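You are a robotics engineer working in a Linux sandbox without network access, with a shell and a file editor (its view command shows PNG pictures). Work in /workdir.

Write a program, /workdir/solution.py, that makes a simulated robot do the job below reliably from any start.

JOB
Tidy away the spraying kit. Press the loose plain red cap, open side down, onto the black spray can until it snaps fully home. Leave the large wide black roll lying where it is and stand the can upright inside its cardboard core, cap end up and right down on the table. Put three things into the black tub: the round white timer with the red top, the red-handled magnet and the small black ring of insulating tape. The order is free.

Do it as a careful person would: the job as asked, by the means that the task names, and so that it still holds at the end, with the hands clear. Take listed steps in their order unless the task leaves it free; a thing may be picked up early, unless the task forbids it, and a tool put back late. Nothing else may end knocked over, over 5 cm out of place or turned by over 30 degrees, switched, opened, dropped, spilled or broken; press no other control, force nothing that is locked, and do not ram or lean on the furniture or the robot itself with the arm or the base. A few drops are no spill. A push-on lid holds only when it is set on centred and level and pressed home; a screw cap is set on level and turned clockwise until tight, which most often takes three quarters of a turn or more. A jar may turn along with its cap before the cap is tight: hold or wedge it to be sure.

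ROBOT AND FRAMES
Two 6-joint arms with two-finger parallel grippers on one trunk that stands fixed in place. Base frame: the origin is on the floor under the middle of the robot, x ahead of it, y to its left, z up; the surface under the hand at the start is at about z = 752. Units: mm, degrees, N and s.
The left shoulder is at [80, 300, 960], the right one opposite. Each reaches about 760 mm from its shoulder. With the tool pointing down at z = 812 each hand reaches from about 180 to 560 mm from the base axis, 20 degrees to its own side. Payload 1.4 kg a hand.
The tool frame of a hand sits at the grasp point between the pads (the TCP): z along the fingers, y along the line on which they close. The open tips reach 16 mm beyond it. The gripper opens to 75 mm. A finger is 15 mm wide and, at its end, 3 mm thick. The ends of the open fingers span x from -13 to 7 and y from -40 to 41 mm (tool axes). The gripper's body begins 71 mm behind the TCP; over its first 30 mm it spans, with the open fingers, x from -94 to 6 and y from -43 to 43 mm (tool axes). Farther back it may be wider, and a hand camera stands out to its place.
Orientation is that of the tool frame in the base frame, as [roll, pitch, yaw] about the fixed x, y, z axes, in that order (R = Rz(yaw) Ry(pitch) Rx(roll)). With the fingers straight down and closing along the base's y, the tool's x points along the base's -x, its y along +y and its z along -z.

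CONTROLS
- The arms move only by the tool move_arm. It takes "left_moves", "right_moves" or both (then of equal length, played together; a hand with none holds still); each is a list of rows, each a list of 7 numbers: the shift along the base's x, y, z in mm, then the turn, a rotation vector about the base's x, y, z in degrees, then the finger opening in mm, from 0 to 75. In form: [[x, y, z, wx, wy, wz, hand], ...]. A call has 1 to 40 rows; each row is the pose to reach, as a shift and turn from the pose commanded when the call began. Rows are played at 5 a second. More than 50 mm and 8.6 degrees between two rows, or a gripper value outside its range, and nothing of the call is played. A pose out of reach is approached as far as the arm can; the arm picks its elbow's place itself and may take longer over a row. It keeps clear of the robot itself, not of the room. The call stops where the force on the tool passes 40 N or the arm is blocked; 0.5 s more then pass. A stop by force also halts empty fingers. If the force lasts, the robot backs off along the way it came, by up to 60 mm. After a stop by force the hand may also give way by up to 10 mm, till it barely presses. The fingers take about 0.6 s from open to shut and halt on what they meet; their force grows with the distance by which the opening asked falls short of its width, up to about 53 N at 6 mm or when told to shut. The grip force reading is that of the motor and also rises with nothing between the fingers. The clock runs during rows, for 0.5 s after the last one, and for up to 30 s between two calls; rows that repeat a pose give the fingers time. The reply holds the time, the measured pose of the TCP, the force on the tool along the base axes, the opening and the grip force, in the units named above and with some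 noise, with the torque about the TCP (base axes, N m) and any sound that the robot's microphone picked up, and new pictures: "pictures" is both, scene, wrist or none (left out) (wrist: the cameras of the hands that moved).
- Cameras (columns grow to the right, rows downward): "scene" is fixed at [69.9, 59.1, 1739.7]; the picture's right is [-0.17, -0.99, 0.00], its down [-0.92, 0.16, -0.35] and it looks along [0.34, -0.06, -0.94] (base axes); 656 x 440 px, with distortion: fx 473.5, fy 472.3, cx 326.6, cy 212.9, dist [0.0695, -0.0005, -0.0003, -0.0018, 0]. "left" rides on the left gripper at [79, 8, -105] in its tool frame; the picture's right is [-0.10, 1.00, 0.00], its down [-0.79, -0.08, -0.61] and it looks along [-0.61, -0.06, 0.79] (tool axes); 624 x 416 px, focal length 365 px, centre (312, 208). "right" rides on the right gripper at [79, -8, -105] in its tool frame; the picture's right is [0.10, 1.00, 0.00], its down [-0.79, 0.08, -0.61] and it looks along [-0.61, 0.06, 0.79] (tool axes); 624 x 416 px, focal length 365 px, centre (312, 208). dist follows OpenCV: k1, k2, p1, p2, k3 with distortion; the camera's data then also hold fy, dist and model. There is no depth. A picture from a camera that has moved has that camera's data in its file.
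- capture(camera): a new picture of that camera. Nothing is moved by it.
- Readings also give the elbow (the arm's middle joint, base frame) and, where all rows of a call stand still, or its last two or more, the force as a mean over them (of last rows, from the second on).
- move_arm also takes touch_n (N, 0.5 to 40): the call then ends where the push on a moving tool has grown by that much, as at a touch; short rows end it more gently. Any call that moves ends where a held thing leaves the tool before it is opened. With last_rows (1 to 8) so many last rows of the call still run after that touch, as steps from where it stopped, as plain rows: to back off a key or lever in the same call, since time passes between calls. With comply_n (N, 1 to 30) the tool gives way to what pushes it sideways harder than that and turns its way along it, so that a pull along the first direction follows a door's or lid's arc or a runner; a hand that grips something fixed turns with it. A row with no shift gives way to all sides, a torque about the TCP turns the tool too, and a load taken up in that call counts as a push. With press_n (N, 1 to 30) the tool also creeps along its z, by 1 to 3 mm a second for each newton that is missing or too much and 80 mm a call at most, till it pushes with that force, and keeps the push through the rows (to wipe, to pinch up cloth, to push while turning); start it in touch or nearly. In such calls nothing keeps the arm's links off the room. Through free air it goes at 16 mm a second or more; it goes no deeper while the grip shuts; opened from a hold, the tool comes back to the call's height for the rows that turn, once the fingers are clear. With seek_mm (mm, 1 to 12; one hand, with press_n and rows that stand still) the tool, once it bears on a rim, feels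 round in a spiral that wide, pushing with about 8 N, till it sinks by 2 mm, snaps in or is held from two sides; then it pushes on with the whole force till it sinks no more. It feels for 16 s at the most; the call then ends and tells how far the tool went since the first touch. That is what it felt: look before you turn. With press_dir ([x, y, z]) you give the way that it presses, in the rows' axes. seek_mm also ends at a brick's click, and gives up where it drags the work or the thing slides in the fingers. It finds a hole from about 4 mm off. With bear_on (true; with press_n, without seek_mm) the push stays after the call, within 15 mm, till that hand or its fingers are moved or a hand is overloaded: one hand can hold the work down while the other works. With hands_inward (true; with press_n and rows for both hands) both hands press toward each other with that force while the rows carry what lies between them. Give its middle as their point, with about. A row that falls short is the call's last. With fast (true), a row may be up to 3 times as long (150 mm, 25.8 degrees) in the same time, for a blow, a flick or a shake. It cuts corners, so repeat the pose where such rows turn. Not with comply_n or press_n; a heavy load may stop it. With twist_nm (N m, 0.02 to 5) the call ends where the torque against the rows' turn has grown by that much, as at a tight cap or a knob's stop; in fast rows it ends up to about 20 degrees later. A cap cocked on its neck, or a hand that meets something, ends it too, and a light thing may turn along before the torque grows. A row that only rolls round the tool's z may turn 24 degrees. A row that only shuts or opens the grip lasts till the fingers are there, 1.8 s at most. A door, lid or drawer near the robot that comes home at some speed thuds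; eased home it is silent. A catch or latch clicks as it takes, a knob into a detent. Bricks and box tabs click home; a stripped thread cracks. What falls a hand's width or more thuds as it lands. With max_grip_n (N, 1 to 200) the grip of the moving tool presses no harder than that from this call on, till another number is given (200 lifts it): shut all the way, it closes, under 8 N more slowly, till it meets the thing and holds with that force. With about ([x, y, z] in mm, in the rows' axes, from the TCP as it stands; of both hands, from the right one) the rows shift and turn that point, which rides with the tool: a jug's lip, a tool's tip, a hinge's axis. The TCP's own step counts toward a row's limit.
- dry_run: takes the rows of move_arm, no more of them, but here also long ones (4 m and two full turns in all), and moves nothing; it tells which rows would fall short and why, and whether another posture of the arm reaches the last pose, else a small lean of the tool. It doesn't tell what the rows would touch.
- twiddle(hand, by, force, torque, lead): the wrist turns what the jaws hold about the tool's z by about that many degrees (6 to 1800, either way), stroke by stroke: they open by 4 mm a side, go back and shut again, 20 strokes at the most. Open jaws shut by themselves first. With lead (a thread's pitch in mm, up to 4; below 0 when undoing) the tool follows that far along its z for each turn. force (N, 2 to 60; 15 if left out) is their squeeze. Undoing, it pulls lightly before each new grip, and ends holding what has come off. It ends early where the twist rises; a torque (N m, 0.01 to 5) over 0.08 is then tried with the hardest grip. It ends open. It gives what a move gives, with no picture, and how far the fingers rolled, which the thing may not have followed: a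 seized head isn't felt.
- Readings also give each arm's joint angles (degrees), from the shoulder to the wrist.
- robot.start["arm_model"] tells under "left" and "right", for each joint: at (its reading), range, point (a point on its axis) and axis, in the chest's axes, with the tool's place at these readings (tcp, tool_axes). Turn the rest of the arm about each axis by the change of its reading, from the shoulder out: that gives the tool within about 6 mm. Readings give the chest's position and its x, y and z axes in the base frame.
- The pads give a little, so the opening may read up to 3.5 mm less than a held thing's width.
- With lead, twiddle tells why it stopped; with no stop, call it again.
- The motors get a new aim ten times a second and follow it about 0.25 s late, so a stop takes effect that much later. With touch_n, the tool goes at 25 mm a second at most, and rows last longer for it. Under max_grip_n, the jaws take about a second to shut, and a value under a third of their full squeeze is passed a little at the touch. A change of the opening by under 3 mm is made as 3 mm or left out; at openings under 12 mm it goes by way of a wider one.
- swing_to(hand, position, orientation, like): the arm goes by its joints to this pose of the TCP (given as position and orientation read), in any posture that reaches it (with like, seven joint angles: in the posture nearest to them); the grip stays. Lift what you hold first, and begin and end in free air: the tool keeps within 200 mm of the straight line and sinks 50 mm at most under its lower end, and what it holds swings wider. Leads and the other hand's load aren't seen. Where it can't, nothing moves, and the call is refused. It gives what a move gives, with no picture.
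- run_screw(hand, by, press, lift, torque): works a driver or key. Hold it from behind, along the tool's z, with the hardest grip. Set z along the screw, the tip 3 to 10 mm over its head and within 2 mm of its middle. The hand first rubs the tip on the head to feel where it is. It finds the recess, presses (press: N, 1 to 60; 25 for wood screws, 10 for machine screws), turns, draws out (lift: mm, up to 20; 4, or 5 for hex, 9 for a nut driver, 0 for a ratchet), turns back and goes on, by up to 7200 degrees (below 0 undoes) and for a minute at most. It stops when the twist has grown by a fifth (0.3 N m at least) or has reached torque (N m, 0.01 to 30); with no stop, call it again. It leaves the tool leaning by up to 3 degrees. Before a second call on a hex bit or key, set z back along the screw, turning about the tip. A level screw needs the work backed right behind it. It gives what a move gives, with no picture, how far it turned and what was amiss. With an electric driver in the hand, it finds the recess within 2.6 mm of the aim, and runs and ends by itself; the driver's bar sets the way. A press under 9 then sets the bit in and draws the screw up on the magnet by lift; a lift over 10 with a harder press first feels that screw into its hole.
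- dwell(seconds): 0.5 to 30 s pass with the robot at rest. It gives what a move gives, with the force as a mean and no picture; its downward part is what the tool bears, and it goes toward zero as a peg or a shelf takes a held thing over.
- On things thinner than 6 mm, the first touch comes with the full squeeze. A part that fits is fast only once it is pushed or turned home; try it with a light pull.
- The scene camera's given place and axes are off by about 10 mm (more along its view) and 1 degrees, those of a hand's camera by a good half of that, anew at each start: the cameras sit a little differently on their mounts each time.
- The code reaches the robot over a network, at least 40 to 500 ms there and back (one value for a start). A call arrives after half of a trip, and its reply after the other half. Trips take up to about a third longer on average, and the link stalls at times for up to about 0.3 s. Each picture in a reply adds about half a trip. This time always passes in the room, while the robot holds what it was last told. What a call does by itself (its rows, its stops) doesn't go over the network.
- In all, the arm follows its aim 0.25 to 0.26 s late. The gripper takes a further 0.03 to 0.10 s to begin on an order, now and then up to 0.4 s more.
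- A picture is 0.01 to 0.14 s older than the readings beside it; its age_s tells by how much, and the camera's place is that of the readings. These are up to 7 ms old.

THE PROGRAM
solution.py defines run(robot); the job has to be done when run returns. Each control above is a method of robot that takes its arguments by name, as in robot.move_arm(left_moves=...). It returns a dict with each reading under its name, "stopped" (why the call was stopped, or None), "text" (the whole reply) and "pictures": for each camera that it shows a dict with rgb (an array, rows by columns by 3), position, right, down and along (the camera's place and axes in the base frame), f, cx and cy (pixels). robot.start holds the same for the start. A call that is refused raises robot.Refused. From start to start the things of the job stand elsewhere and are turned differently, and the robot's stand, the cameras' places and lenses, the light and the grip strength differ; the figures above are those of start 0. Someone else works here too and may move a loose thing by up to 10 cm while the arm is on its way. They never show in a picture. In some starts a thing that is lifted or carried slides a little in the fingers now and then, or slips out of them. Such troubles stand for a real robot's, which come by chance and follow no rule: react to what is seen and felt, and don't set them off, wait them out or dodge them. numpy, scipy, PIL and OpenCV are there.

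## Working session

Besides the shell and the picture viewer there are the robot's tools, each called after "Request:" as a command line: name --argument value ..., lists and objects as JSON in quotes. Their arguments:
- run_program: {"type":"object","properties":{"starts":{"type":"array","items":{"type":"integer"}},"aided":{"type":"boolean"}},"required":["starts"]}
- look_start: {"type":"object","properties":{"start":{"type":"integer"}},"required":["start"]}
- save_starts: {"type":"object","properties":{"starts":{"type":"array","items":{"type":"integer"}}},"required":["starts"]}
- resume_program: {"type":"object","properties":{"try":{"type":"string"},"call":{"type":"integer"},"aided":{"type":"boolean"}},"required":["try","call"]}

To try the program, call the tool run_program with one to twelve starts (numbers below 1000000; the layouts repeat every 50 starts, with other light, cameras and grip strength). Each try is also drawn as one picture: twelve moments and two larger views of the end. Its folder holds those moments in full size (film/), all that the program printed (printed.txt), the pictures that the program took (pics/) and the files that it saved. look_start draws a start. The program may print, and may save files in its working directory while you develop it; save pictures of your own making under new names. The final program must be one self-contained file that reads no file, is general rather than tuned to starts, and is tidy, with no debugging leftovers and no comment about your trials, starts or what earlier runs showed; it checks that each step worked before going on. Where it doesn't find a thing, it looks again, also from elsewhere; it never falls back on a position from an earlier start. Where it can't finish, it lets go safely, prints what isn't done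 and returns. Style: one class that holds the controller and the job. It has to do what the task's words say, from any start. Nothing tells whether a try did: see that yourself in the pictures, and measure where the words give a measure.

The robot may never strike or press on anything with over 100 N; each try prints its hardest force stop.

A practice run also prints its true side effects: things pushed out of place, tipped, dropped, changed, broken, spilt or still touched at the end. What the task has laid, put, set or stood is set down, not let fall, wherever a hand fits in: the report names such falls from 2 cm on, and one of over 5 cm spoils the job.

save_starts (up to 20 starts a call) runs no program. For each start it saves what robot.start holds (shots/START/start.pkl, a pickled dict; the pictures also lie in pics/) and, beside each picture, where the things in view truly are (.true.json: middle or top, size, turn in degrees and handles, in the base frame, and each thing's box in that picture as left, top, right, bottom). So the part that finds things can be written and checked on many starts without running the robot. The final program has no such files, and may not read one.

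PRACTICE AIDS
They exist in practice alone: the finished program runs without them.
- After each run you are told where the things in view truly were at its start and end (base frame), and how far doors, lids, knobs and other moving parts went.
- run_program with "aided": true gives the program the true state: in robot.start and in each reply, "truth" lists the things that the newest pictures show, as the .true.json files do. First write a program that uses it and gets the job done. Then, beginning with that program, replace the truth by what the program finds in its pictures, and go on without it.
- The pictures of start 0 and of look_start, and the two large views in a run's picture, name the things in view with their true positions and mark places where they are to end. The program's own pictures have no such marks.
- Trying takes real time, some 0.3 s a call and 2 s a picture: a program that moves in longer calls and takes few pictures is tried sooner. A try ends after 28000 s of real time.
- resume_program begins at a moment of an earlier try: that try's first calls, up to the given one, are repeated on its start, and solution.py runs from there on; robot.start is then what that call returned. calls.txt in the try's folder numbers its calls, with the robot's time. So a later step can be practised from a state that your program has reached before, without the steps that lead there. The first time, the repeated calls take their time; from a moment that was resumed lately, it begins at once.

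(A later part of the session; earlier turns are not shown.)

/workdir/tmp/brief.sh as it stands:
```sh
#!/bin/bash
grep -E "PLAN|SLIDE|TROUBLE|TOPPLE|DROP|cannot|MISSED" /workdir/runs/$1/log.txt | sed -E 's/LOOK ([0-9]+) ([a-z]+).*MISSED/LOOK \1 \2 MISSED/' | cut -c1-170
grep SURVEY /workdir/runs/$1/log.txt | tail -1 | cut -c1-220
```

Request:
run_program --starts '[55,109,106,112,113,114,115,116,117,118,119,120]'

```text
start 55: the program ran to its end; ended at 253 s after 175 calls; force stops 0; side effects: none; picture: runs/023_start55/film.png
truly, at the start (base frame, mm): spray can middle [253.0, -201.0, 839.0], turned 144.0 degrees; work table middle [838.0, -202.0, 375.0], turned -135.0 degrees; insulating tape middle [521.0, -112.0, 759.0], turned 149.0 degrees; plastic tub middle [467.0, -334.0, 792.0], turned 18.0 degrees; pick-up magnet middle [136.0, -454.0, 785.0], turned 31.0 degrees; kitchen timer middle [576.0, -223.0, 767.0], turned -48.0 degrees; lid middle [417.0, -177.0, 776.0], turned -135.0 degrees; dial middle [576.0, -223.0, 798.0], turned to 0.0 degrees (shut 0.0, open 355.0); duct tape middle [386.0, -513.0, 774.0], turned -135.0 degrees; heaped strip middle [676.0, -147.0, 755.0], turned -44.0 degrees; heaped strip middle [681.0, -137.0, 756.0], turned -83.0 degrees; heaped strip middle [683.0, -143.0, 751.0], turned -105.0 degrees; spare strip middle [494.0, -616.0, 755.0], turned -138.0 degrees; heaped strip middle [689.0, -145.0, 753.0], turned -83.0 degrees; marker pen middle [74.0, -385.0, 759.0], turned -115.0 degrees; heaped strip middle [695.0, -145.0, 760.0], turned -98.0 degrees
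truly, at the end (base frame, mm): spray can middle [386.0, -514.0, 839.0], turned 82.0 degrees; work table middle [838.0, -202.0, 375.0], turned -135.0 degrees; insulating tape middle [501.0, -323.0, 763.0], turned 122.0 degrees; plastic tub middle [468.0, -335.0, 792.0], turned 17.0 degrees; pick-up magnet middle [436.0, -354.0, 789.0], turned 120.0 degrees; kitchen timer middle [498.0, -326.0, 790.0], turned -59.0 degrees; lid middle [386.0, -514.0, 923.0], turned 172.0 degrees; dial middle [498.0, -326.0, 821.0], turned to 0.0 degrees (shut 0.0, open 355.0); marker pen middle [74.0, -385.0, 759.0], turned -115.0 degrees; duct tape middle [386.0, -513.0, 774.0], turned -135.0 degrees
truly, parts that move: dial turns from 0 (shut) to 355 (open) degrees: 0 at the start, 0 to 0 on the way, 0 at the end; digital scale tare button slides from 0 (shut) to 2 (open) mm: -0 at the start, -0 to -0 on the way, -0 at the end
not done: []

start 109: the program ran to its end; ended at 359 s after 229 calls; force stops 0; side effects: none; picture: runs/023_start109/film.png
truly, at the start (base frame, mm): spray can middle [339.0, 84.0, 839.0], turned 24.0 degrees; work table middle [785.0, 450.0, 375.0], turned -90.0 degrees; insulating tape middle [474.0, 275.0, 759.0], turned 13.0 degrees; plastic tub middle [689.0, 147.0, 792.0], turned 79.0 degrees; pick-up magnet middle [487.0, -246.0, 785.0], turned -162.0 degrees; kitchen timer middle [550.0, 170.0, 767.0], turned -2.0 degrees; marker pen middle [375.0, -220.0, 759.0], turned -70.0 degrees; lid middle [470.0, 170.0, 776.0], turned -90.0 degrees; dial middle [550.0, 170.0, 798.0], turned to 0.0 degrees (shut 0.0, open 355.0); heaped strip middle [572.0, 455.0, 756.0], turned -54.0 degrees; heaped strip middle [578.0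, 459.0, 758.0], turned -36.0 degrees; heaped strip middle [538.0, 501.0, 758.0], turned -58.0 degrees; heaped strip middle [628.0, 385.0, 756.0], turned -38.0 degrees; heaped strip middle [632.0, 374.0, 755.0], turned 1.0 degrees; heaped strip middle [565.0, 481.0, 756.0], turned -30.0 degrees; heaped strip middle [578.0, 476.0, 760.0], turned -15.0 degrees
truly, at the end (base frame, mm): spray can middle [740.0, -115.0, 839.0], turned -14.0 degrees; work table middle [785.0, 450.0, 375.0], turned -90.0 degrees; insulating tape middle [689.0, 168.0, 763.0], turned 4.0 degrees; plastic tub middle [683.0, 145.0, 792.0], turned 78.0 degrees; pick-up magnet middle [683.0, 105.0, 789.0], turned -133.0 degrees; kitchen timer middle [692.0, 168.0, 790.0], turned 36.0 degrees; marker pen middle [375.0, -220.0, 759.0], turned -70.0 degrees
truly, parts that move: dial turns from 0 (shut) to 355 (open) degrees: 0 at the start, 0 to 0.1 on the way, 0 at the end
not done: []

start 106: the program ran to its end; ended at 479 s after 299 calls; force stops 0; side effects: none; picture: runs/023_start106/film.png
truly, at the start (base frame, mm): spray can middle [516.0, -37.0, 839.0], turned -20.0 degrees; work table middle [785.0, 350.0, 375.0], turned -90.0 degrees; insulating tape middle [521.0, 196.0, 759.0], turned 107.0 degrees; plastic tub middle [778.0, 45.0, 792.0], turned -128.0 degrees; pick-up magnet middle [596.0, -373.0, 785.0], turned -146.0 degrees; marker pen middle [375.0, -320.0, 759.0], turned -70.0 degrees; heaped strip middle [538.0, 401.0, 758.0], turned -58.0 degrees; heaped strip middle [572.0, 355.0, 756.0], turned -54.0 degrees; heaped strip middle [565.0, 381.0, 756.0], turned -30.0 degrees; heaped strip middle [548.0, 411.0, 753.0], turned -24.0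 degrees; heaped strip middle [517.0, 447.0, 753.0], turned -85.0 degrees; heaped strip middle [578.0, 359.0, 758.0], turned -36.0 degrees; heaped strip middle [533.0, 449.0, 771.0], turned -74.0 degrees; heaped strip middle [541.0, 444.0, 773.0], turned -74.0 degrees; heaped strip middle [543.0, 441.0, 771.0], turned -73.0 degrees; heaped strip middle [573.0, 370.0, 751.0], turned -52.0 degrees
truly, at the end (base frame, mm): spray can middle [685.0, -226.0, 839.0], turned -43.0 degrees; work table middle [785.0, 350.0, 375.0], turned -90.0 degrees; plastic tub middle [764.0, 43.0, 792.0], turned -127.0 degrees; pick-up magnet middle [789.0, 75.0, 789.0], turned -79.0 degrees; kitchen timer middle [744.0, 23.0, 790.0], turned -148.0 degrees; marker pen middle [375.0, -320.0, 759.0], turned -70.0 degrees; coating rack middle [415.0, 612.0, 1156.0], turned 2.0 degrees; heaped strip middle [538.0, 401.0, 758.0], turned -58.0 degrees; heaped strip middle [533.0, 449.0, 771.0], turned -74.0 degrees; heaped strip middle [541.0, 444.0, 773.0], turned -74.0 degrees; heaped strip middle [543.0, 441.0, 771.0], turned -73.0 degrees; heaped strip middle [517.0, 462.0, 754.0], turned -87.0 degrees; heaped strip middle [515.0, 471.0, 756.0], turned -86.0 degrees; heaped strip middle [554.0, 425.0, 766.0], turned -13.0 degrees; heaped strip middle [548.0, 411.0, 753.0], turned -24.0 degrees; heaped strip middle [550.0, 435.0, 764.0], turned -45.0 degrees
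truly, parts that move: dial turns from 0 (shut) to 355 (open) degrees: 0 at the start, 0 to 0.1 on the way, 0 at the end; digital scale tare button slides from 0 (shut) to 2 (open) mm: -0 at the start, -0 to -0 on the way, -0 at the end
not done: []

start 112: the program ran to its end; ended at 354 s after 244 calls; force stops 0; side effects: none; picture: runs/023_start112/film.png
truly, at the start (base frame, mm): spray can middle [489.0, -145.0, 839.0], turned -102.0 degrees; work table middle [785.0, 400.0, 375.0], turned -90.0 degrees; insulating tape middle [412.0, 265.0, 759.0], turned -45.0 degrees; plastic tub middle [618.0, 78.0, 792.0], turned -108.0 degrees; pick-up magnet middle [565.0, -193.0, 785.0], turned -87.0 degrees; kitchen timer middle [664.0, 224.0, 767.0], turned -96.0 degrees; marker pen middle [375.0, -270.0, 759.0], turned -70.0 degrees; lid middle [470.0, 120.0, 776.0], turned -90.0 degrees; heaped strip middle [572.0, 405.0, 756.0], turned -54.0 degrees; heaped strip middle [538.0, 451.0, 758.0], turned -58.0 degrees; heaped strip middle [578.0, 409.0, 758.0], turned -36.0 degrees; heaped strip middle [565.0, 431.0, 756.0], turned -30.0 degrees; heaped strip middle [582.0, 415.0, 756.0], turned 56.0 degrees; heaped strip middle [578.0, 426.0, 760.0], turned -15.0 degrees; heaped strip middle [575.0, 428.0, 752.0], turned -43.0 degrees; heaped strip middle [548.0, 461.0, 753.0], turned -24.0 degrees
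truly, at the end (base frame, mm): spray can middle [685.0, -116.0, 839.0], turned -105.0 degrees; work table middle [785.0, 400.0, 375.0], turned -90.0 degrees; insulating tape middle [627.0, 109.0, 763.0], turned -119.0 degrees; plastic tub middle [613.0, 80.0, 792.0], turned -108.0 degrees; pick-up magnet middle [597.0, 43.0, 789.0], turned -60.0 degrees; kitchen timer middle [622.0, 104.0, 790.0], turned -72.0 degrees; marker pen middle [375.0, -270.0, 759.0], turned -70.0 degrees; heaped strip middle [538.0, 451.0, 758.0], turned -58.0 degrees; coating rack middle [415.0, 662.0, 1156.0], turned 2.0 degrees
truly, parts that move: dial turns from 0 (shut) to 355 (open) degrees: 0 at the start, 0 to 0 on the way, 0 at the end
not done: []

start 113: the program ran to its end; ended at 299 s after 174 calls; force stops 0; side effects: none; picture: runs/023_start113/film.png
truly, at the start (base frame, mm): spray can middle [431.0, -161.0, 839.0], turned 110.0 degrees; work table middle [735.0, 350.0, 375.0], turned -90.0 degrees; insulating tape middle [421.0, 225.0, 759.0], turned 132.0 degrees; plastic tub middle [574.0, 14.0, 792.0], turned -36.0 degrees; pick-up magnet middle [463.0, -352.0, 785.0], turned 149.0 degrees; kitchen timer middle [631.0, 179.0, 767.0], turned 180.0 degrees; marker pen middle [325.0, -320.0, 759.0], turned -70.0 degrees; heaped strip middle [488.0, 401.0, 758.0], turned -58.0 degrees; heaped strip middle [522.0, 355.0, 756.0], turned -54.0 degrees; heaped strip middle [528.0, 359.0, 758.0], turned -36.0 degrees; heaped strip middle [515.0, 381.0, 756.0], turned -30.0 degrees; heaped strip middle [528.0, 376.0, 760.0], turned -15.0 degrees; heaped strip middle [523.0, 370.0, 751.0], turned -52.0 degrees; heaped strip middle [532.0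, 365.0, 756.0], turned 56.0 degrees; heaped strip middle [498.0, 411.0, 753.0], turned -24.0 degrees; heaped strip middle [525.0, 378.0, 752.0], turned -43.0 degrees
truly, at the end (base frame, mm): spray can middle [600.0, -171.0, 839.0], turned 103.0 degrees; work table middle [735.0, 350.0, 375.0], turned -90.0 degrees; insulating tape middle [547.0, 25.0, 763.0], turned 79.0 degrees; plastic tub middle [574.0, 14.0, 792.0], turned -36.0 degrees; pick-up magnet middle [610.0, 0.0, 789.0], turned 149.0 degrees; kitchen timer middle [557.0, 27.0, 790.0], turned 151.0 degrees; marker pen middle [325.0, -320.0, 759.0], turned -70.0 degrees; coating rack middle [365.0, 612.0, 1156.0], turned 2.0 degrees; lid middle [600.0, -171.0, 923.0], turned -74.0 degrees; heaped strip middle [488.0, 401.0, 758.0], turned -58.0 degrees; heaped strip middle [483.0, 449.0, 771.0], turned -74.0 degrees; heaped strip middle [491.0, 444.0, 773.0], turned -74.0 degrees; heaped strip middle [493.0, 441.0, 771.0], turned -73.0 degrees; heaped strip middle [504.0, 425.0, 766.0], turned -13.0 degrees; heaped strip middle [467.0, 462.0, 754.0], turned -87.0 degrees; heaped strip middle [500.0, 435.0, 764.0], turned -45.0 degrees
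truly, parts that move: dial turns from 0 (shut) to 355 (open) degrees: 0 at the start, 0 to 0.1 on the way, 0.1 at the end; digital scale tare button slides from 0 (shut) to 2 (open) mm: -0 at the start, -0 to -0 on the way, -0 at the end
not done: []

start 114: the program ran to its end; ended at 463 s after 276 calls; force stops 0; side effects: none; picture: runs/023_start114/film.png
truly, at the start (base frame, mm): spray can middle [348.0, -40.0, 839.0], turned 122.0 degrees; work table middle [685.0, 400.0, 375.0], turned -90.0 degrees; insulating tape middle [421.0, 267.0, 759.0], turned -141.0 degrees; plastic tub middle [675.0, 78.0, 792.0], turned 172.0 degrees; pick-up magnet middle [432.0, -325.0, 785.0], turned 40.0 degrees; kitchen timer middle [543.0, 208.0, 767.0], turned 3.0 degrees; marker pen middle [275.0, -270.0, 759.0], turned -70.0 degrees; heaped strip middle [472.0, 405.0, 756.0], turned -54.0 degrees; heaped strip middle [478.0, 409.0, 758.0], turned -36.0 degrees; heaped strip middle [528.0, 335.0, 756.0], turned -38.0 degrees; heaped strip middle [532.0, 324.0, 755.0], turned 1.0 degrees; heaped strip middle [482.0, 415.0, 756.0], turned 56.0 degrees; heaped strip middle [531.0, 342.0, 755.0], turned -48.0 degrees; heaped strip middle [478.0, 426.0, 760.0], turned -15.0 degrees; heaped strip middle [473.0, 420.0, 751.0], turned -52.0 degrees; heaped strip middle [535.0, 332.0, 751.0], turned -60.0 degrees
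truly, at the end (base frame, mm): spray can middle [475.0, -134.0, 839.0], turned 101.0 degrees; work table middle [685.0, 400.0, 375.0], turned -90.0 degrees; insulating tape middle [650.0, 81.0, 763.0], turned -153.0 degrees; plastic tub middle [666.0, 79.0, 792.0], turned 172.0 degrees; pick-up magnet middle [715.0, 70.0, 789.0], turned 60.0 degrees; kitchen timer middle [656.0, 78.0, 790.0], turned 71.0 degrees; marker pen middle [275.0, -270.0, 759.0], turned -70.0 degrees; lid middle [475.0, -134.0, 923.0], turned -125.0 degrees; heaped strip middle [438.0, 451.0, 758.0], turned -58.0 degrees; heaped strip middle [472.0, 405.0, 756.0], turned -54.0 degrees; heaped strip middle [478.0, 409.0, 758.0], turned -36.0 degrees; heaped strip middle [465.0, 431.0, 756.0], turned -30.0 degrees; heaped strip middle [441.0, 494.0, 773.0], turned -74.0 degrees; heaped strip middle [433.0, 499.0, 771.0], turned -74.0 degrees; heaped strip middle [478.0, 426.0, 760.0], turned -15.0 degrees; duct tape middle [472.0, -135.0, 774.0], turned -90.0 degrees
truly, parts that move: dial turns from 0 (shut) to 355 (open) degrees: 0 at the start, 0 to 0.1 on the way, 0.1 at the end; digital scale tare button slides from 0 (shut) to 2 (open) mm: -0 at the start, -0 to -0 on the way, -0 at the end
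the timer is no longer where it was; looking again
not done: []

start 115: the program ran to its end; ended at 365 s after 211 calls; force stops 0; side effects: none; picture: runs/023_start115/film.png
truly, at the start (base frame, mm): spray can middle [343.0, -186.0, 839.0], turned -51.0 degrees; work table middle [735.0, 350.0, 375.0], turned -90.0 degrees; insulating tape middle [344.0, 215.0, 759.0], turned 83.0 degrees; plastic tub middle [583.0, 3.0, 792.0], turned -159.0 degrees; pick-up magnet middle [511.0, -209.0, 785.0], turned -78.0 degrees; kitchen timer middle [581.0, 184.0, 767.0], turned -129.0 degrees; marker pen middle [325.0, -320.0, 759.0], turned -70.0 degrees; heaped strip middle [488.0, 401.0, 758.0], turned -58.0 degrees; heaped strip middle [522.0, 355.0, 756.0], turned -54.0 degrees; heaped strip middle [528.0, 359.0, 758.0], turned -36.0 degrees; heaped strip middle [515.0, 381.0, 756.0], turned -30.0 degrees; heaped strip middle [528.0, 376.0, 760.0], turned -15.0 degrees; heaped strip middle [523.0, 370.0, 751.0], turned -52.0 degrees; heaped strip middle [532.0, 365.0, 756.0], turned 56.0 degrees; heaped strip middle [498.0, 411.0, 753.0], turned -24.0 degrees; heaped strip middle [525.0, 378.0, 752.0], turned -43.0 degrees
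truly, at the end (base frame, mm): spray can middle [619.0, -205.0, 839.0], turned -71.0 degrees; work table middle [735.0, 350.0, 375.0], turned -90.0 degrees; insulating tape middle [564.0, -14.0, 763.0], turned 44.0 degrees; plastic tub middle [583.0, 3.0, 792.0], turned -159.0 degrees; pick-up magnet middle [626.0, 4.0, 789.0], turned -53.0 degrees; kitchen timer middle [571.0, -8.0, 790.0], turned -148.0 degrees; marker pen middle [325.0, -320.0, 759.0], turned -70.0 degrees; coating rack middle [365.0, 612.0, 1156.0], turned 2.0 degrees; heaped strip middle [488.0, 401.0, 758.0], turned -58.0 degrees; heaped strip middle [483.0, 449.0, 771.0], turned -74.0 degrees; heaped strip middle [491.0, 444.0, 773.0], turned -74.0 degrees; heaped strip middle [489.0, 447.0, 768.0], turned -77.0 degrees; lid middle [619.0, -205.0, 923.0], turned -134.0 degrees; heaped strip middle [504.0, 425.0, 766.0], turned -13.0 degrees; heaped strip middle [465.0, 471.0, 756.0], turned -86.0 degrees; heaped strip middle [500.0, 435.0, 764.0], turned -45.0 degrees
truly, parts that move: dial turns from 0 (shut) to 355 (open) degrees: 0 at the start, 0 to 0 on the way, 0 at the end; digital scale tare button slides from 0 (shut) to 2 (open) mm: -0 at the start, -0 to -0 on the way, -0 at the end
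the magnet has slipped from the fingers; looking again
not done: []

start 116: the program ran to its end; ended at 342 s after 183 calls; force stops 0; side effects: none; picture: runs/023_start116/film.png
truly, at the start (base frame, mm): spray can middle [311.0, -84.0, 839.0], turned -171.0 degrees; work table middle [735.0, 400.0, 375.0], turned -90.0 degrees; insulating tape middle [529.0, 258.0, 759.0], turned 119.0 degrees; plastic tub middle [568.0, 68.0, 792.0], turned 126.0 degrees; pick-up magnet middle [427.0, -281.0, 785.0], turned 30.0 degrees; kitchen timer middle [718.0, 203.0, 767.0], turned 109.0 degrees; marker pen middle [325.0, -270.0, 759.0], turned -70.0 degrees; lid middle [420.0, 120.0, 776.0], turned -90.0 degrees; heaped strip middle [522.0, 405.0, 756.0], turned -54.0 degrees; heaped strip middle [528.0, 409.0, 758.0], turned -36.0 degrees; heaped strip middle [488.0, 451.0, 758.0], turned -58.0 degrees; heaped strip middle [515.0, 431.0, 756.0], turned -30.0 degrees; heaped strip middle [532.0, 415.0, 756.0], turned 56.0 degrees; heaped strip middle [528.0, 426.0, 760.0], turned -15.0 degrees; duct tape middle [484.0, -123.0, 774.0], turned -90.0 degrees; heaped strip middle [525.0, 428.0, 752.0], turned -43.0 degrees
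truly, at the end (base frame, mm): spray can middle [482.0, -125.0, 839.0], turned 171.0 degrees; work table middle [735.0, 400.0, 375.0], turned -90.0 degrees; insulating tape middle [587.0, 49.0, 763.0], turned 102.0 degrees; plastic tub middle [569.0, 69.0, 792.0], turned 126.0 degrees; pick-up magnet middle [544.0, 93.0, 789.0], turned 67.0 degrees; kitchen timer middle [591.0, 49.0, 790.0], turned 140.0 degrees; marker pen middle [325.0, -270.0, 759.0], turned -70.0 degrees; lid middle [482.0, -125.0, 923.0], turned -138.0 degrees; duct tape middle [484.0, -123.0, 774.0], turned -90.0 degrees; heaped strip middle [488.0, 451.0, 758.0], turned -58.0 degrees; heaped strip middle [522.0, 405.0, 756.0], turned -54.0 degrees; heaped strip middle [483.0, 499.0, 771.0], turned -74.0 degrees; heaped strip middle [491.0, 494.0, 773.0], turned -74.0 degrees; heaped strip middle [515.0, 431.0, 756.0], turned -30.0 degrees; heaped strip middle [528.0, 409.0, 758.0], turned -36.0 degrees; heaped strip middle [504.0, 475.0, 766.0], turned -13.0 degrees
truly, parts that move: dial turns from 0 (shut) to 355 (open) degrees: 0 at the start, 0 to 0 on the way, 0 at the end; digital scale tare button slides from 0 (shut) to 2 (open) mm: -0 at the start, -0 to -0 on the way, -0 at the end
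not done: []

start 117: the program ran to its end; ended at 491 s after 202 calls; force stops 0; side effects: none; picture: runs/023_start117/film.png
truly, at the start (base frame, mm): spray can middle [401.0, 4.0, 839.0], turned 68.0 degrees; work table middle [785.0, 450.0, 375.0], turned -90.0 degrees; insulating tape middle [406.0, 323.0, 759.0], turned -29.0 degrees; plastic tub middle [631.0, 74.0, 792.0], turned -179.0 degrees; pick-up magnet middle [490.0, -265.0, 785.0], turned -154.0 degrees; kitchen timer middle [659.0, 243.0, 767.0], turned 158.0 degrees; marker pen middle [375.0, -220.0, 759.0], turned -70.0 degrees; lid middle [470.0, 170.0, 776.0], turned -90.0 degrees; heaped strip middle [572.0, 455.0, 756.0], turned -54.0 degrees; heaped strip middle [578.0, 459.0, 758.0], turned -36.0 degrees; heaped strip middle [538.0, 501.0, 758.0], turned -58.0 degrees; heaped strip middle [628.0, 385.0, 756.0], turned -38.0 degrees; heaped strip middle [632.0, 374.0, 755.0], turned 1.0 degrees; dial middle [659.0, 243.0, 798.0], turned to 0.0 degrees (shut 0.0, open 355.0); heaped strip middle [578.0, 476.0, 760.0], turned -15.0 degrees; heaped strip middle [631.0, 392.0, 755.0], turned -48.0 degrees
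truly, at the end (base frame, mm): spray can middle [622.0, -76.0, 839.0], turned 48.0 degrees; work table middle [785.0, 450.0, 375.0], turned -90.0 degrees; insulating tape middle [614.0, 81.0, 763.0], turned -17.0 degrees; plastic tub middle [599.0, 82.0, 792.0], turned -179.0 degrees; pick-up magnet middle [528.0, -165.0, 786.0], turned -143.0 degrees; kitchen timer middle [611.0, 85.0, 790.0], turned 106.0 degrees; marker pen middle [375.0, -220.0, 759.0], turned -70.0 degrees
truly, parts that move: dial turns from 0 (shut) to 355 (open) degrees: 0 at the start, 0 to 0 on the way, 0 at the end; digital scale tare button slides from 0 (shut) to 2 (open) mm: -0 at the start, -0 to -0 on the way, -0 at the end
the left hand finds no free way; looking again
the left hand finds no free way; looking again
the left hand finds no free way; looking again
the left hand finds no free way; looking again
the left hand finds no free way; looking again
the left hand finds no free way; looking again
the left hand finds no free way; looking again
the left hand finds no free way; looking again
not done: ['magnet']

start 118: the program ran to its end; ended at 572 s after 286 calls; force stops 0; side effects: none; picture: runs/023_start118/film.png
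truly, at the start (base frame, mm): spray can middle [354.0, -105.0, 839.0], turned 90.0 degrees; work table middle [735.0, 350.0, 375.0], turned -90.0 degrees; insulating tape middle [315.0, 193.0, 759.0], turned 155.0 degrees; plastic tub middle [699.0, 12.0, 792.0], turned 10.0 degrees; pick-up magnet middle [496.0, -351.0, 785.0], turned -85.0 degrees; kitchen timer middle [485.0, 192.0, 767.0], turned -32.0 degrees; marker pen middle [325.0, -320.0, 759.0], turned -70.0 degrees; duct tape middle [460.0, -230.0, 774.0], turned -90.0 degrees; dial middle [485.0, 192.0, 798.0], turned to 0.0 degrees (shut 0.0, open 355.0); heaped strip middle [488.0, 401.0, 758.0], turned -58.0 degrees; heaped strip middle [522.0, 355.0, 756.0], turned -54.0 degrees; heaped strip middle [528.0, 359.0, 758.0], turned -36.0 degrees; heaped strip middle [515.0, 381.0, 756.0], turned -30.0 degrees; heaped strip middle [528.0, 376.0, 760.0], turned -15.0 degrees; heaped strip middle [523.0, 370.0, 751.0], turned -52.0 degrees; heaped strip middle [532.0, 365.0, 756.0], turned 56.0 degrees
truly, at the end (base frame, mm): spray can middle [461.0, -230.0, 839.0], turned 66.0 degrees; work table middle [735.0, 350.0, 375.0], turned -90.0 degrees; insulating tape middle [712.0, 22.0, 763.0], turned -117.0 degrees; plastic tub middle [687.0, 21.0, 792.0], turned 9.0 degrees; pick-up magnet middle [649.0, 6.0, 789.0], turned -68.0 degrees; kitchen timer middle [715.0, 17.0, 790.0], turned -51.0 degrees; lid middle [461.0, -230.0, 923.0], turned -126.0 degrees; marker pen middle [325.0, -320.0, 759.0], turned -70.0 degrees; duct tape middle [460.0, -230.0, 774.0], turned -90.0 degrees; coating rack middle [365.0, 612.0, 1156.0], turned 2.0 degrees; heaped strip middle [488.0, 401.0, 758.0], turned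 -58.0 degrees; heaped strip middle [483.0, 449.0, 771.0], turned -74.0 degrees; heaped strip middle [491.0, 444.0, 773.0], turned -74.0 degrees; heaped strip middle [504.0, 425.0, 766.0], turned -13.0 degrees; heaped strip middle [467.0, 462.0, 754.0], turned -87.0 degrees; heaped strip middle [500.0, 435.0, 764.0], turned -45.0 degrees
truly, parts that move: dial turns from 0 (shut) to 355 (open) degrees: 0 at the start, 0 to 0 on the way, 0 at the end
the tape is no longer where it was; looking again
the tape has slipped from the fingers; looking again
the tape is no longer where it was; looking again
the tape is no longer where it was; looking again
not done: []

start 119: the program ran to its end; ended at 532 s after 351 calls; force stops 0; side effects: none; picture: runs/023_start119/film.png
truly, at the start (base frame, mm): spray can middle [420.0, -91.0, 839.0], turned -85.0 degrees; work table middle [785.0, 400.0, 375.0], turned -90.0 degrees; insulating tape middle [507.0, 237.0, 759.0], turned -117.0 degrees; plastic tub middle [689.0, 79.0, 792.0], turned 84.0 degrees; pick-up magnet middle [510.0, -108.0, 785.0], turned 86.0 degrees; kitchen timer middle [596.0, 228.0, 767.0], turned 91.0 degrees; marker pen middle [375.0, -270.0, 759.0], turned -70.0 degrees; lid middle [470.0, 120.0, 776.0], turned -90.0 degrees; dial middle [596.0, 228.0, 798.0], turned to 0.0 degrees (shut 0.0, open 355.0); heaped strip middle [572.0, 405.0, 756.0], turned -54.0 degrees; heaped strip middle [578.0, 409.0, 758.0], turned -36.0 degrees; heaped strip middle [554.0, 475.0, 766.0], turned -13.0 degrees; heaped strip middle [517.0, 497.0, 753.0], turned -85.0 degrees; heaped strip middle [541.0, 494.0, 773.0], turned -74.0 degrees; heaped strip middle [543.0, 491.0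, 771.0], turned -73.0 degrees; heaped strip middle [533.0, 499.0, 771.0], turned -74.0 degrees
truly, at the end (base frame, mm): spray can middle [658.0, -109.0, 839.0], turned -97.0 degrees; work table middle [785.0, 400.0, 375.0], turned -90.0 degrees; insulating tape middle [679.0, 102.0, 763.0], turned -94.0 degrees; plastic tub middle [672.0, 81.0, 792.0], turned 84.0 degrees; pick-up magnet middle [679.0, 40.0, 789.0], turned 110.0 degrees; kitchen timer middle [686.0, 98.0, 790.0], turned 47.0 degrees; marker pen middle [375.0, -270.0, 759.0], turned -70.0 degrees; heaped strip middle [538.0, 451.0, 758.0], turned -58.0 degrees; coating rack middle [415.0, 662.0, 1156.0], turned 2.0 degrees; heaped strip middle [533.0, 499.0, 771.0], turned -74.0 degrees
truly, parts that move: dial turns from 0 (shut) to 355 (open) degrees: 0 at the start, 0 to 0 on the way, 0 at the end
the timer is no longer where it was; looking again
the can met something on its way down; looking again
not done: []

start 120: the program ran to its end; ended at 381 s after 232 calls; force stops 0; side effects: none; picture: runs/023_start120/film.png
truly, at the start (base frame, mm): spray can middle [324.0, -158.0, 839.0], turned 108.0 degrees; work table middle [735.0, 350.0, 375.0], turned -90.0 degrees; insulating tape middle [439.0, 193.0, 759.0], turned 54.0 degrees; plastic tub middle [654.0, -22.0, 792.0], turned 128.0 degrees; pick-up magnet middle [528.0, -226.0, 785.0], turned -78.0 degrees; kitchen timer middle [641.0, 163.0, 767.0], turned -37.0 degrees; marker pen middle [325.0, -320.0, 759.0], turned -70.0 degrees; heaped strip middle [488.0, 401.0, 758.0], turned -58.0 degrees; heaped strip middle [522.0, 355.0, 756.0], turned -54.0 degrees; heaped strip middle [528.0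, 359.0, 758.0], turned -36.0 degrees; heaped strip middle [515.0, 381.0, 756.0], turned -30.0 degrees; heaped strip middle [523.0, 370.0, 751.0], turned -52.0 degrees; heaped strip middle [532.0, 365.0, 756.0], turned 56.0 degrees; heaped strip middle [498.0, 411.0, 753.0], turned -24.0 degrees; heaped strip middle [525.0, 378.0, 752.0], turned -43.0 degrees; heaped strip middle [504.0, 425.0, 766.0], turned -13.0 degrees
truly, at the end (base frame, mm): spray can middle [679.0, -199.0, 839.0], turned 90.0 degrees; work table middle [735.0, 350.0, 375.0], turned -90.0 degrees; insulating tape middle [627.0, 1.0, 763.0], turned 68.0 degrees; plastic tub middle [643.0, -25.0, 792.0], turned 128.0 degrees; pick-up magnet middle [661.0, -61.0, 789.0], turned -62.0 degrees; kitchen timer middle [628.0, 0.0, 790.0], turned -62.0 degrees; marker pen middle [325.0, -320.0, 759.0], turned -70.0 degrees; coating rack middle [365.0, 612.0, 1156.0], turned 2.0 degrees; heaped strip middle [488.0, 401.0, 758.0], turned -58.0 degrees; heaped strip middle [483.0, 449.0, 771.0], turned -74.0 degrees; heaped strip middle [491.0, 444.0, 773.0], turned -74.0 degrees; heaped strip middle [504.0, 425.0, 766.0], turned -13.0 degrees; heaped strip middle [465.0, 471.0, 756.0], turned -86.0 degrees; heaped strip middle [522.0, 355.0, 756.0], turned -54.0 degrees; heaped strip middle [515.0, 381.0, 756.0], turned -30.0 degrees; heaped strip middle [528.0, 359.0, 758.0], turned -36.0 degrees
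truly, parts that move: dial turns from 0 (shut) to 355 (open) degrees: 0 at the start, 0 to 0.1 on the way, 0.1 at the end; digital scale tare button slides from 0 (shut) to 2 (open) mm: -0 at the start, -0 to -0 on the way, -0 at the end
not done: []
```

```bash
cd /workdir && ls && tmp/brief.sh 023_start117 | head -150
```

```text
build.sh
dev
pics
runs
shots
sol_013.py
sol_014.py
sol_015.py
sol_016.py
solution.py
src
src_012
src_014
src_019
src_022
start0
tmp
 20.1 PLAN cap left tilt 20 at [ 3.  0. 33.] w 64 from [470. 171. 750.] hd -17 gap 33 -> can [  0.   0. 147.] hd -41 gap 13 rest [0. 0. 0.] score 11.0
 68.8 SLIDE left tilt 21 at [-87.6  15.3  87. ] from [632.1  75.1] to [607.2  84.9] score 2.7
141.2 PLAN magnet right tilt 20 at [ 3.  0. 52.] w 24 from [ 492. -265.  750.] hd 5 gap 57 -> None [ 530. -165.  750.] hd 16 gap 45 rest [0. 0. 0.] score -3.9
198.1 PLAN magnet left tilt 50 at [-4.4  0.  62. ] w 24 from [ 530. -165.  750.] hd -45 gap 16 -> tub [40. -8.  3.] hd -45 gap 14 rest [0. 0. 0.] score -0.7
198.1 TROUBLE the left hand finds no free way
216.4 PLAN magnet left tilt 50 at [-4.4  0.  62. ] w 24 from [ 530. -165.  750.] hd -45 gap 16 -> tub [40. -8.  3.] hd -45 gap 14 rest [0. 0. 0.] score -0.8
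216.4 TROUBLE the left hand finds no free way
216.4 PLAN magnet left tilt 50 at [-4.4  0.  62. ] w 24 from [ 530. -165.  750.] hd -45 gap 16 -> tub [40. -8.  3.] hd -45 gap 14 rest [0. 0. 0.] score -0.7
216.4 TROUBLE the left hand finds no free way
216.4 PLAN magnet left tilt 50 at [-4.4  0.  62. ] w 24 from [ 530. -165.  750.] hd -45 gap 16 -> tub [40. -8.  3.] hd -45 gap 14 rest [0. 0. 0.] score -0.7
216.4 TROUBLE the left hand finds no free way
216.4 PLAN magnet left tilt 50 at [-4.4  0.  62. ] w 24 from [ 530. -165.  750.] hd -45 gap 16 -> tub [40. -8.  3.] hd -45 gap 14 rest [0. 0. 0.] score -0.7
216.4 TROUBLE the left hand finds no free way
216.4 PLAN magnet left tilt 50 at [-4.4  0.  62. ] w 24 from [ 530. -165.  750.] hd -45 gap 16 -> tub [40. -8.  3.] hd -45 gap 14 rest [0. 0. 0.] score -0.7
216.4 TROUBLE the left hand finds no free way
216.4 PLAN magnet left tilt 50 at [-4.4  0.  62. ] w 24 from [ 530. -165.  750.] hd -45 gap 16 -> tub [40. -8.  3.] hd -45 gap 14 rest [0. 0. 0.] score -0.6
216.4 TROUBLE the left hand finds no free way
216.4 PLAN magnet left tilt 50 at [-4.4  0.  62. ] w 24 from [ 530. -165.  750.] hd -45 gap 16 -> tub [40. -8.  3.] hd -45 gap 14 rest [0. 0. 0.] score -0.6
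216.4 TROUBLE the left hand finds no free way
216.4 PLAN tape left tilt 40 at [ -4.8 -23.5  21.1] w 14 from [408. 324. 750.] hd -32 gap 14 -> tub [16.  0.  3.] hd -21 gap 6 rest [0. 0. 0.] score 5.3
377.2 PLAN timer left tilt 50 at [-4.4  0.  48. ] w 62 from [662. 243. 750.] hd -5 gap 37 -> tub [16. -1. 23.] hd -57 gap 11 rest [0. 0. 0.] score 6.4
429.3 PLAN can right tilt 50 at [ -4.4   0.  146.9] w 65 from [406.  -2. 751.] hd 41 gap 79 -> roll [0. 0. 0.] hd 22 gap 75 rest [0. 0. 0.] score 13.2
489.9 SURVEY {'tub': [604, 83, 750], 'roll': [624, -77, 750], 'can': [624, -76, 750], 'magnet': [530, -165, 750]} real 939 cpu 197 s, call 202
```

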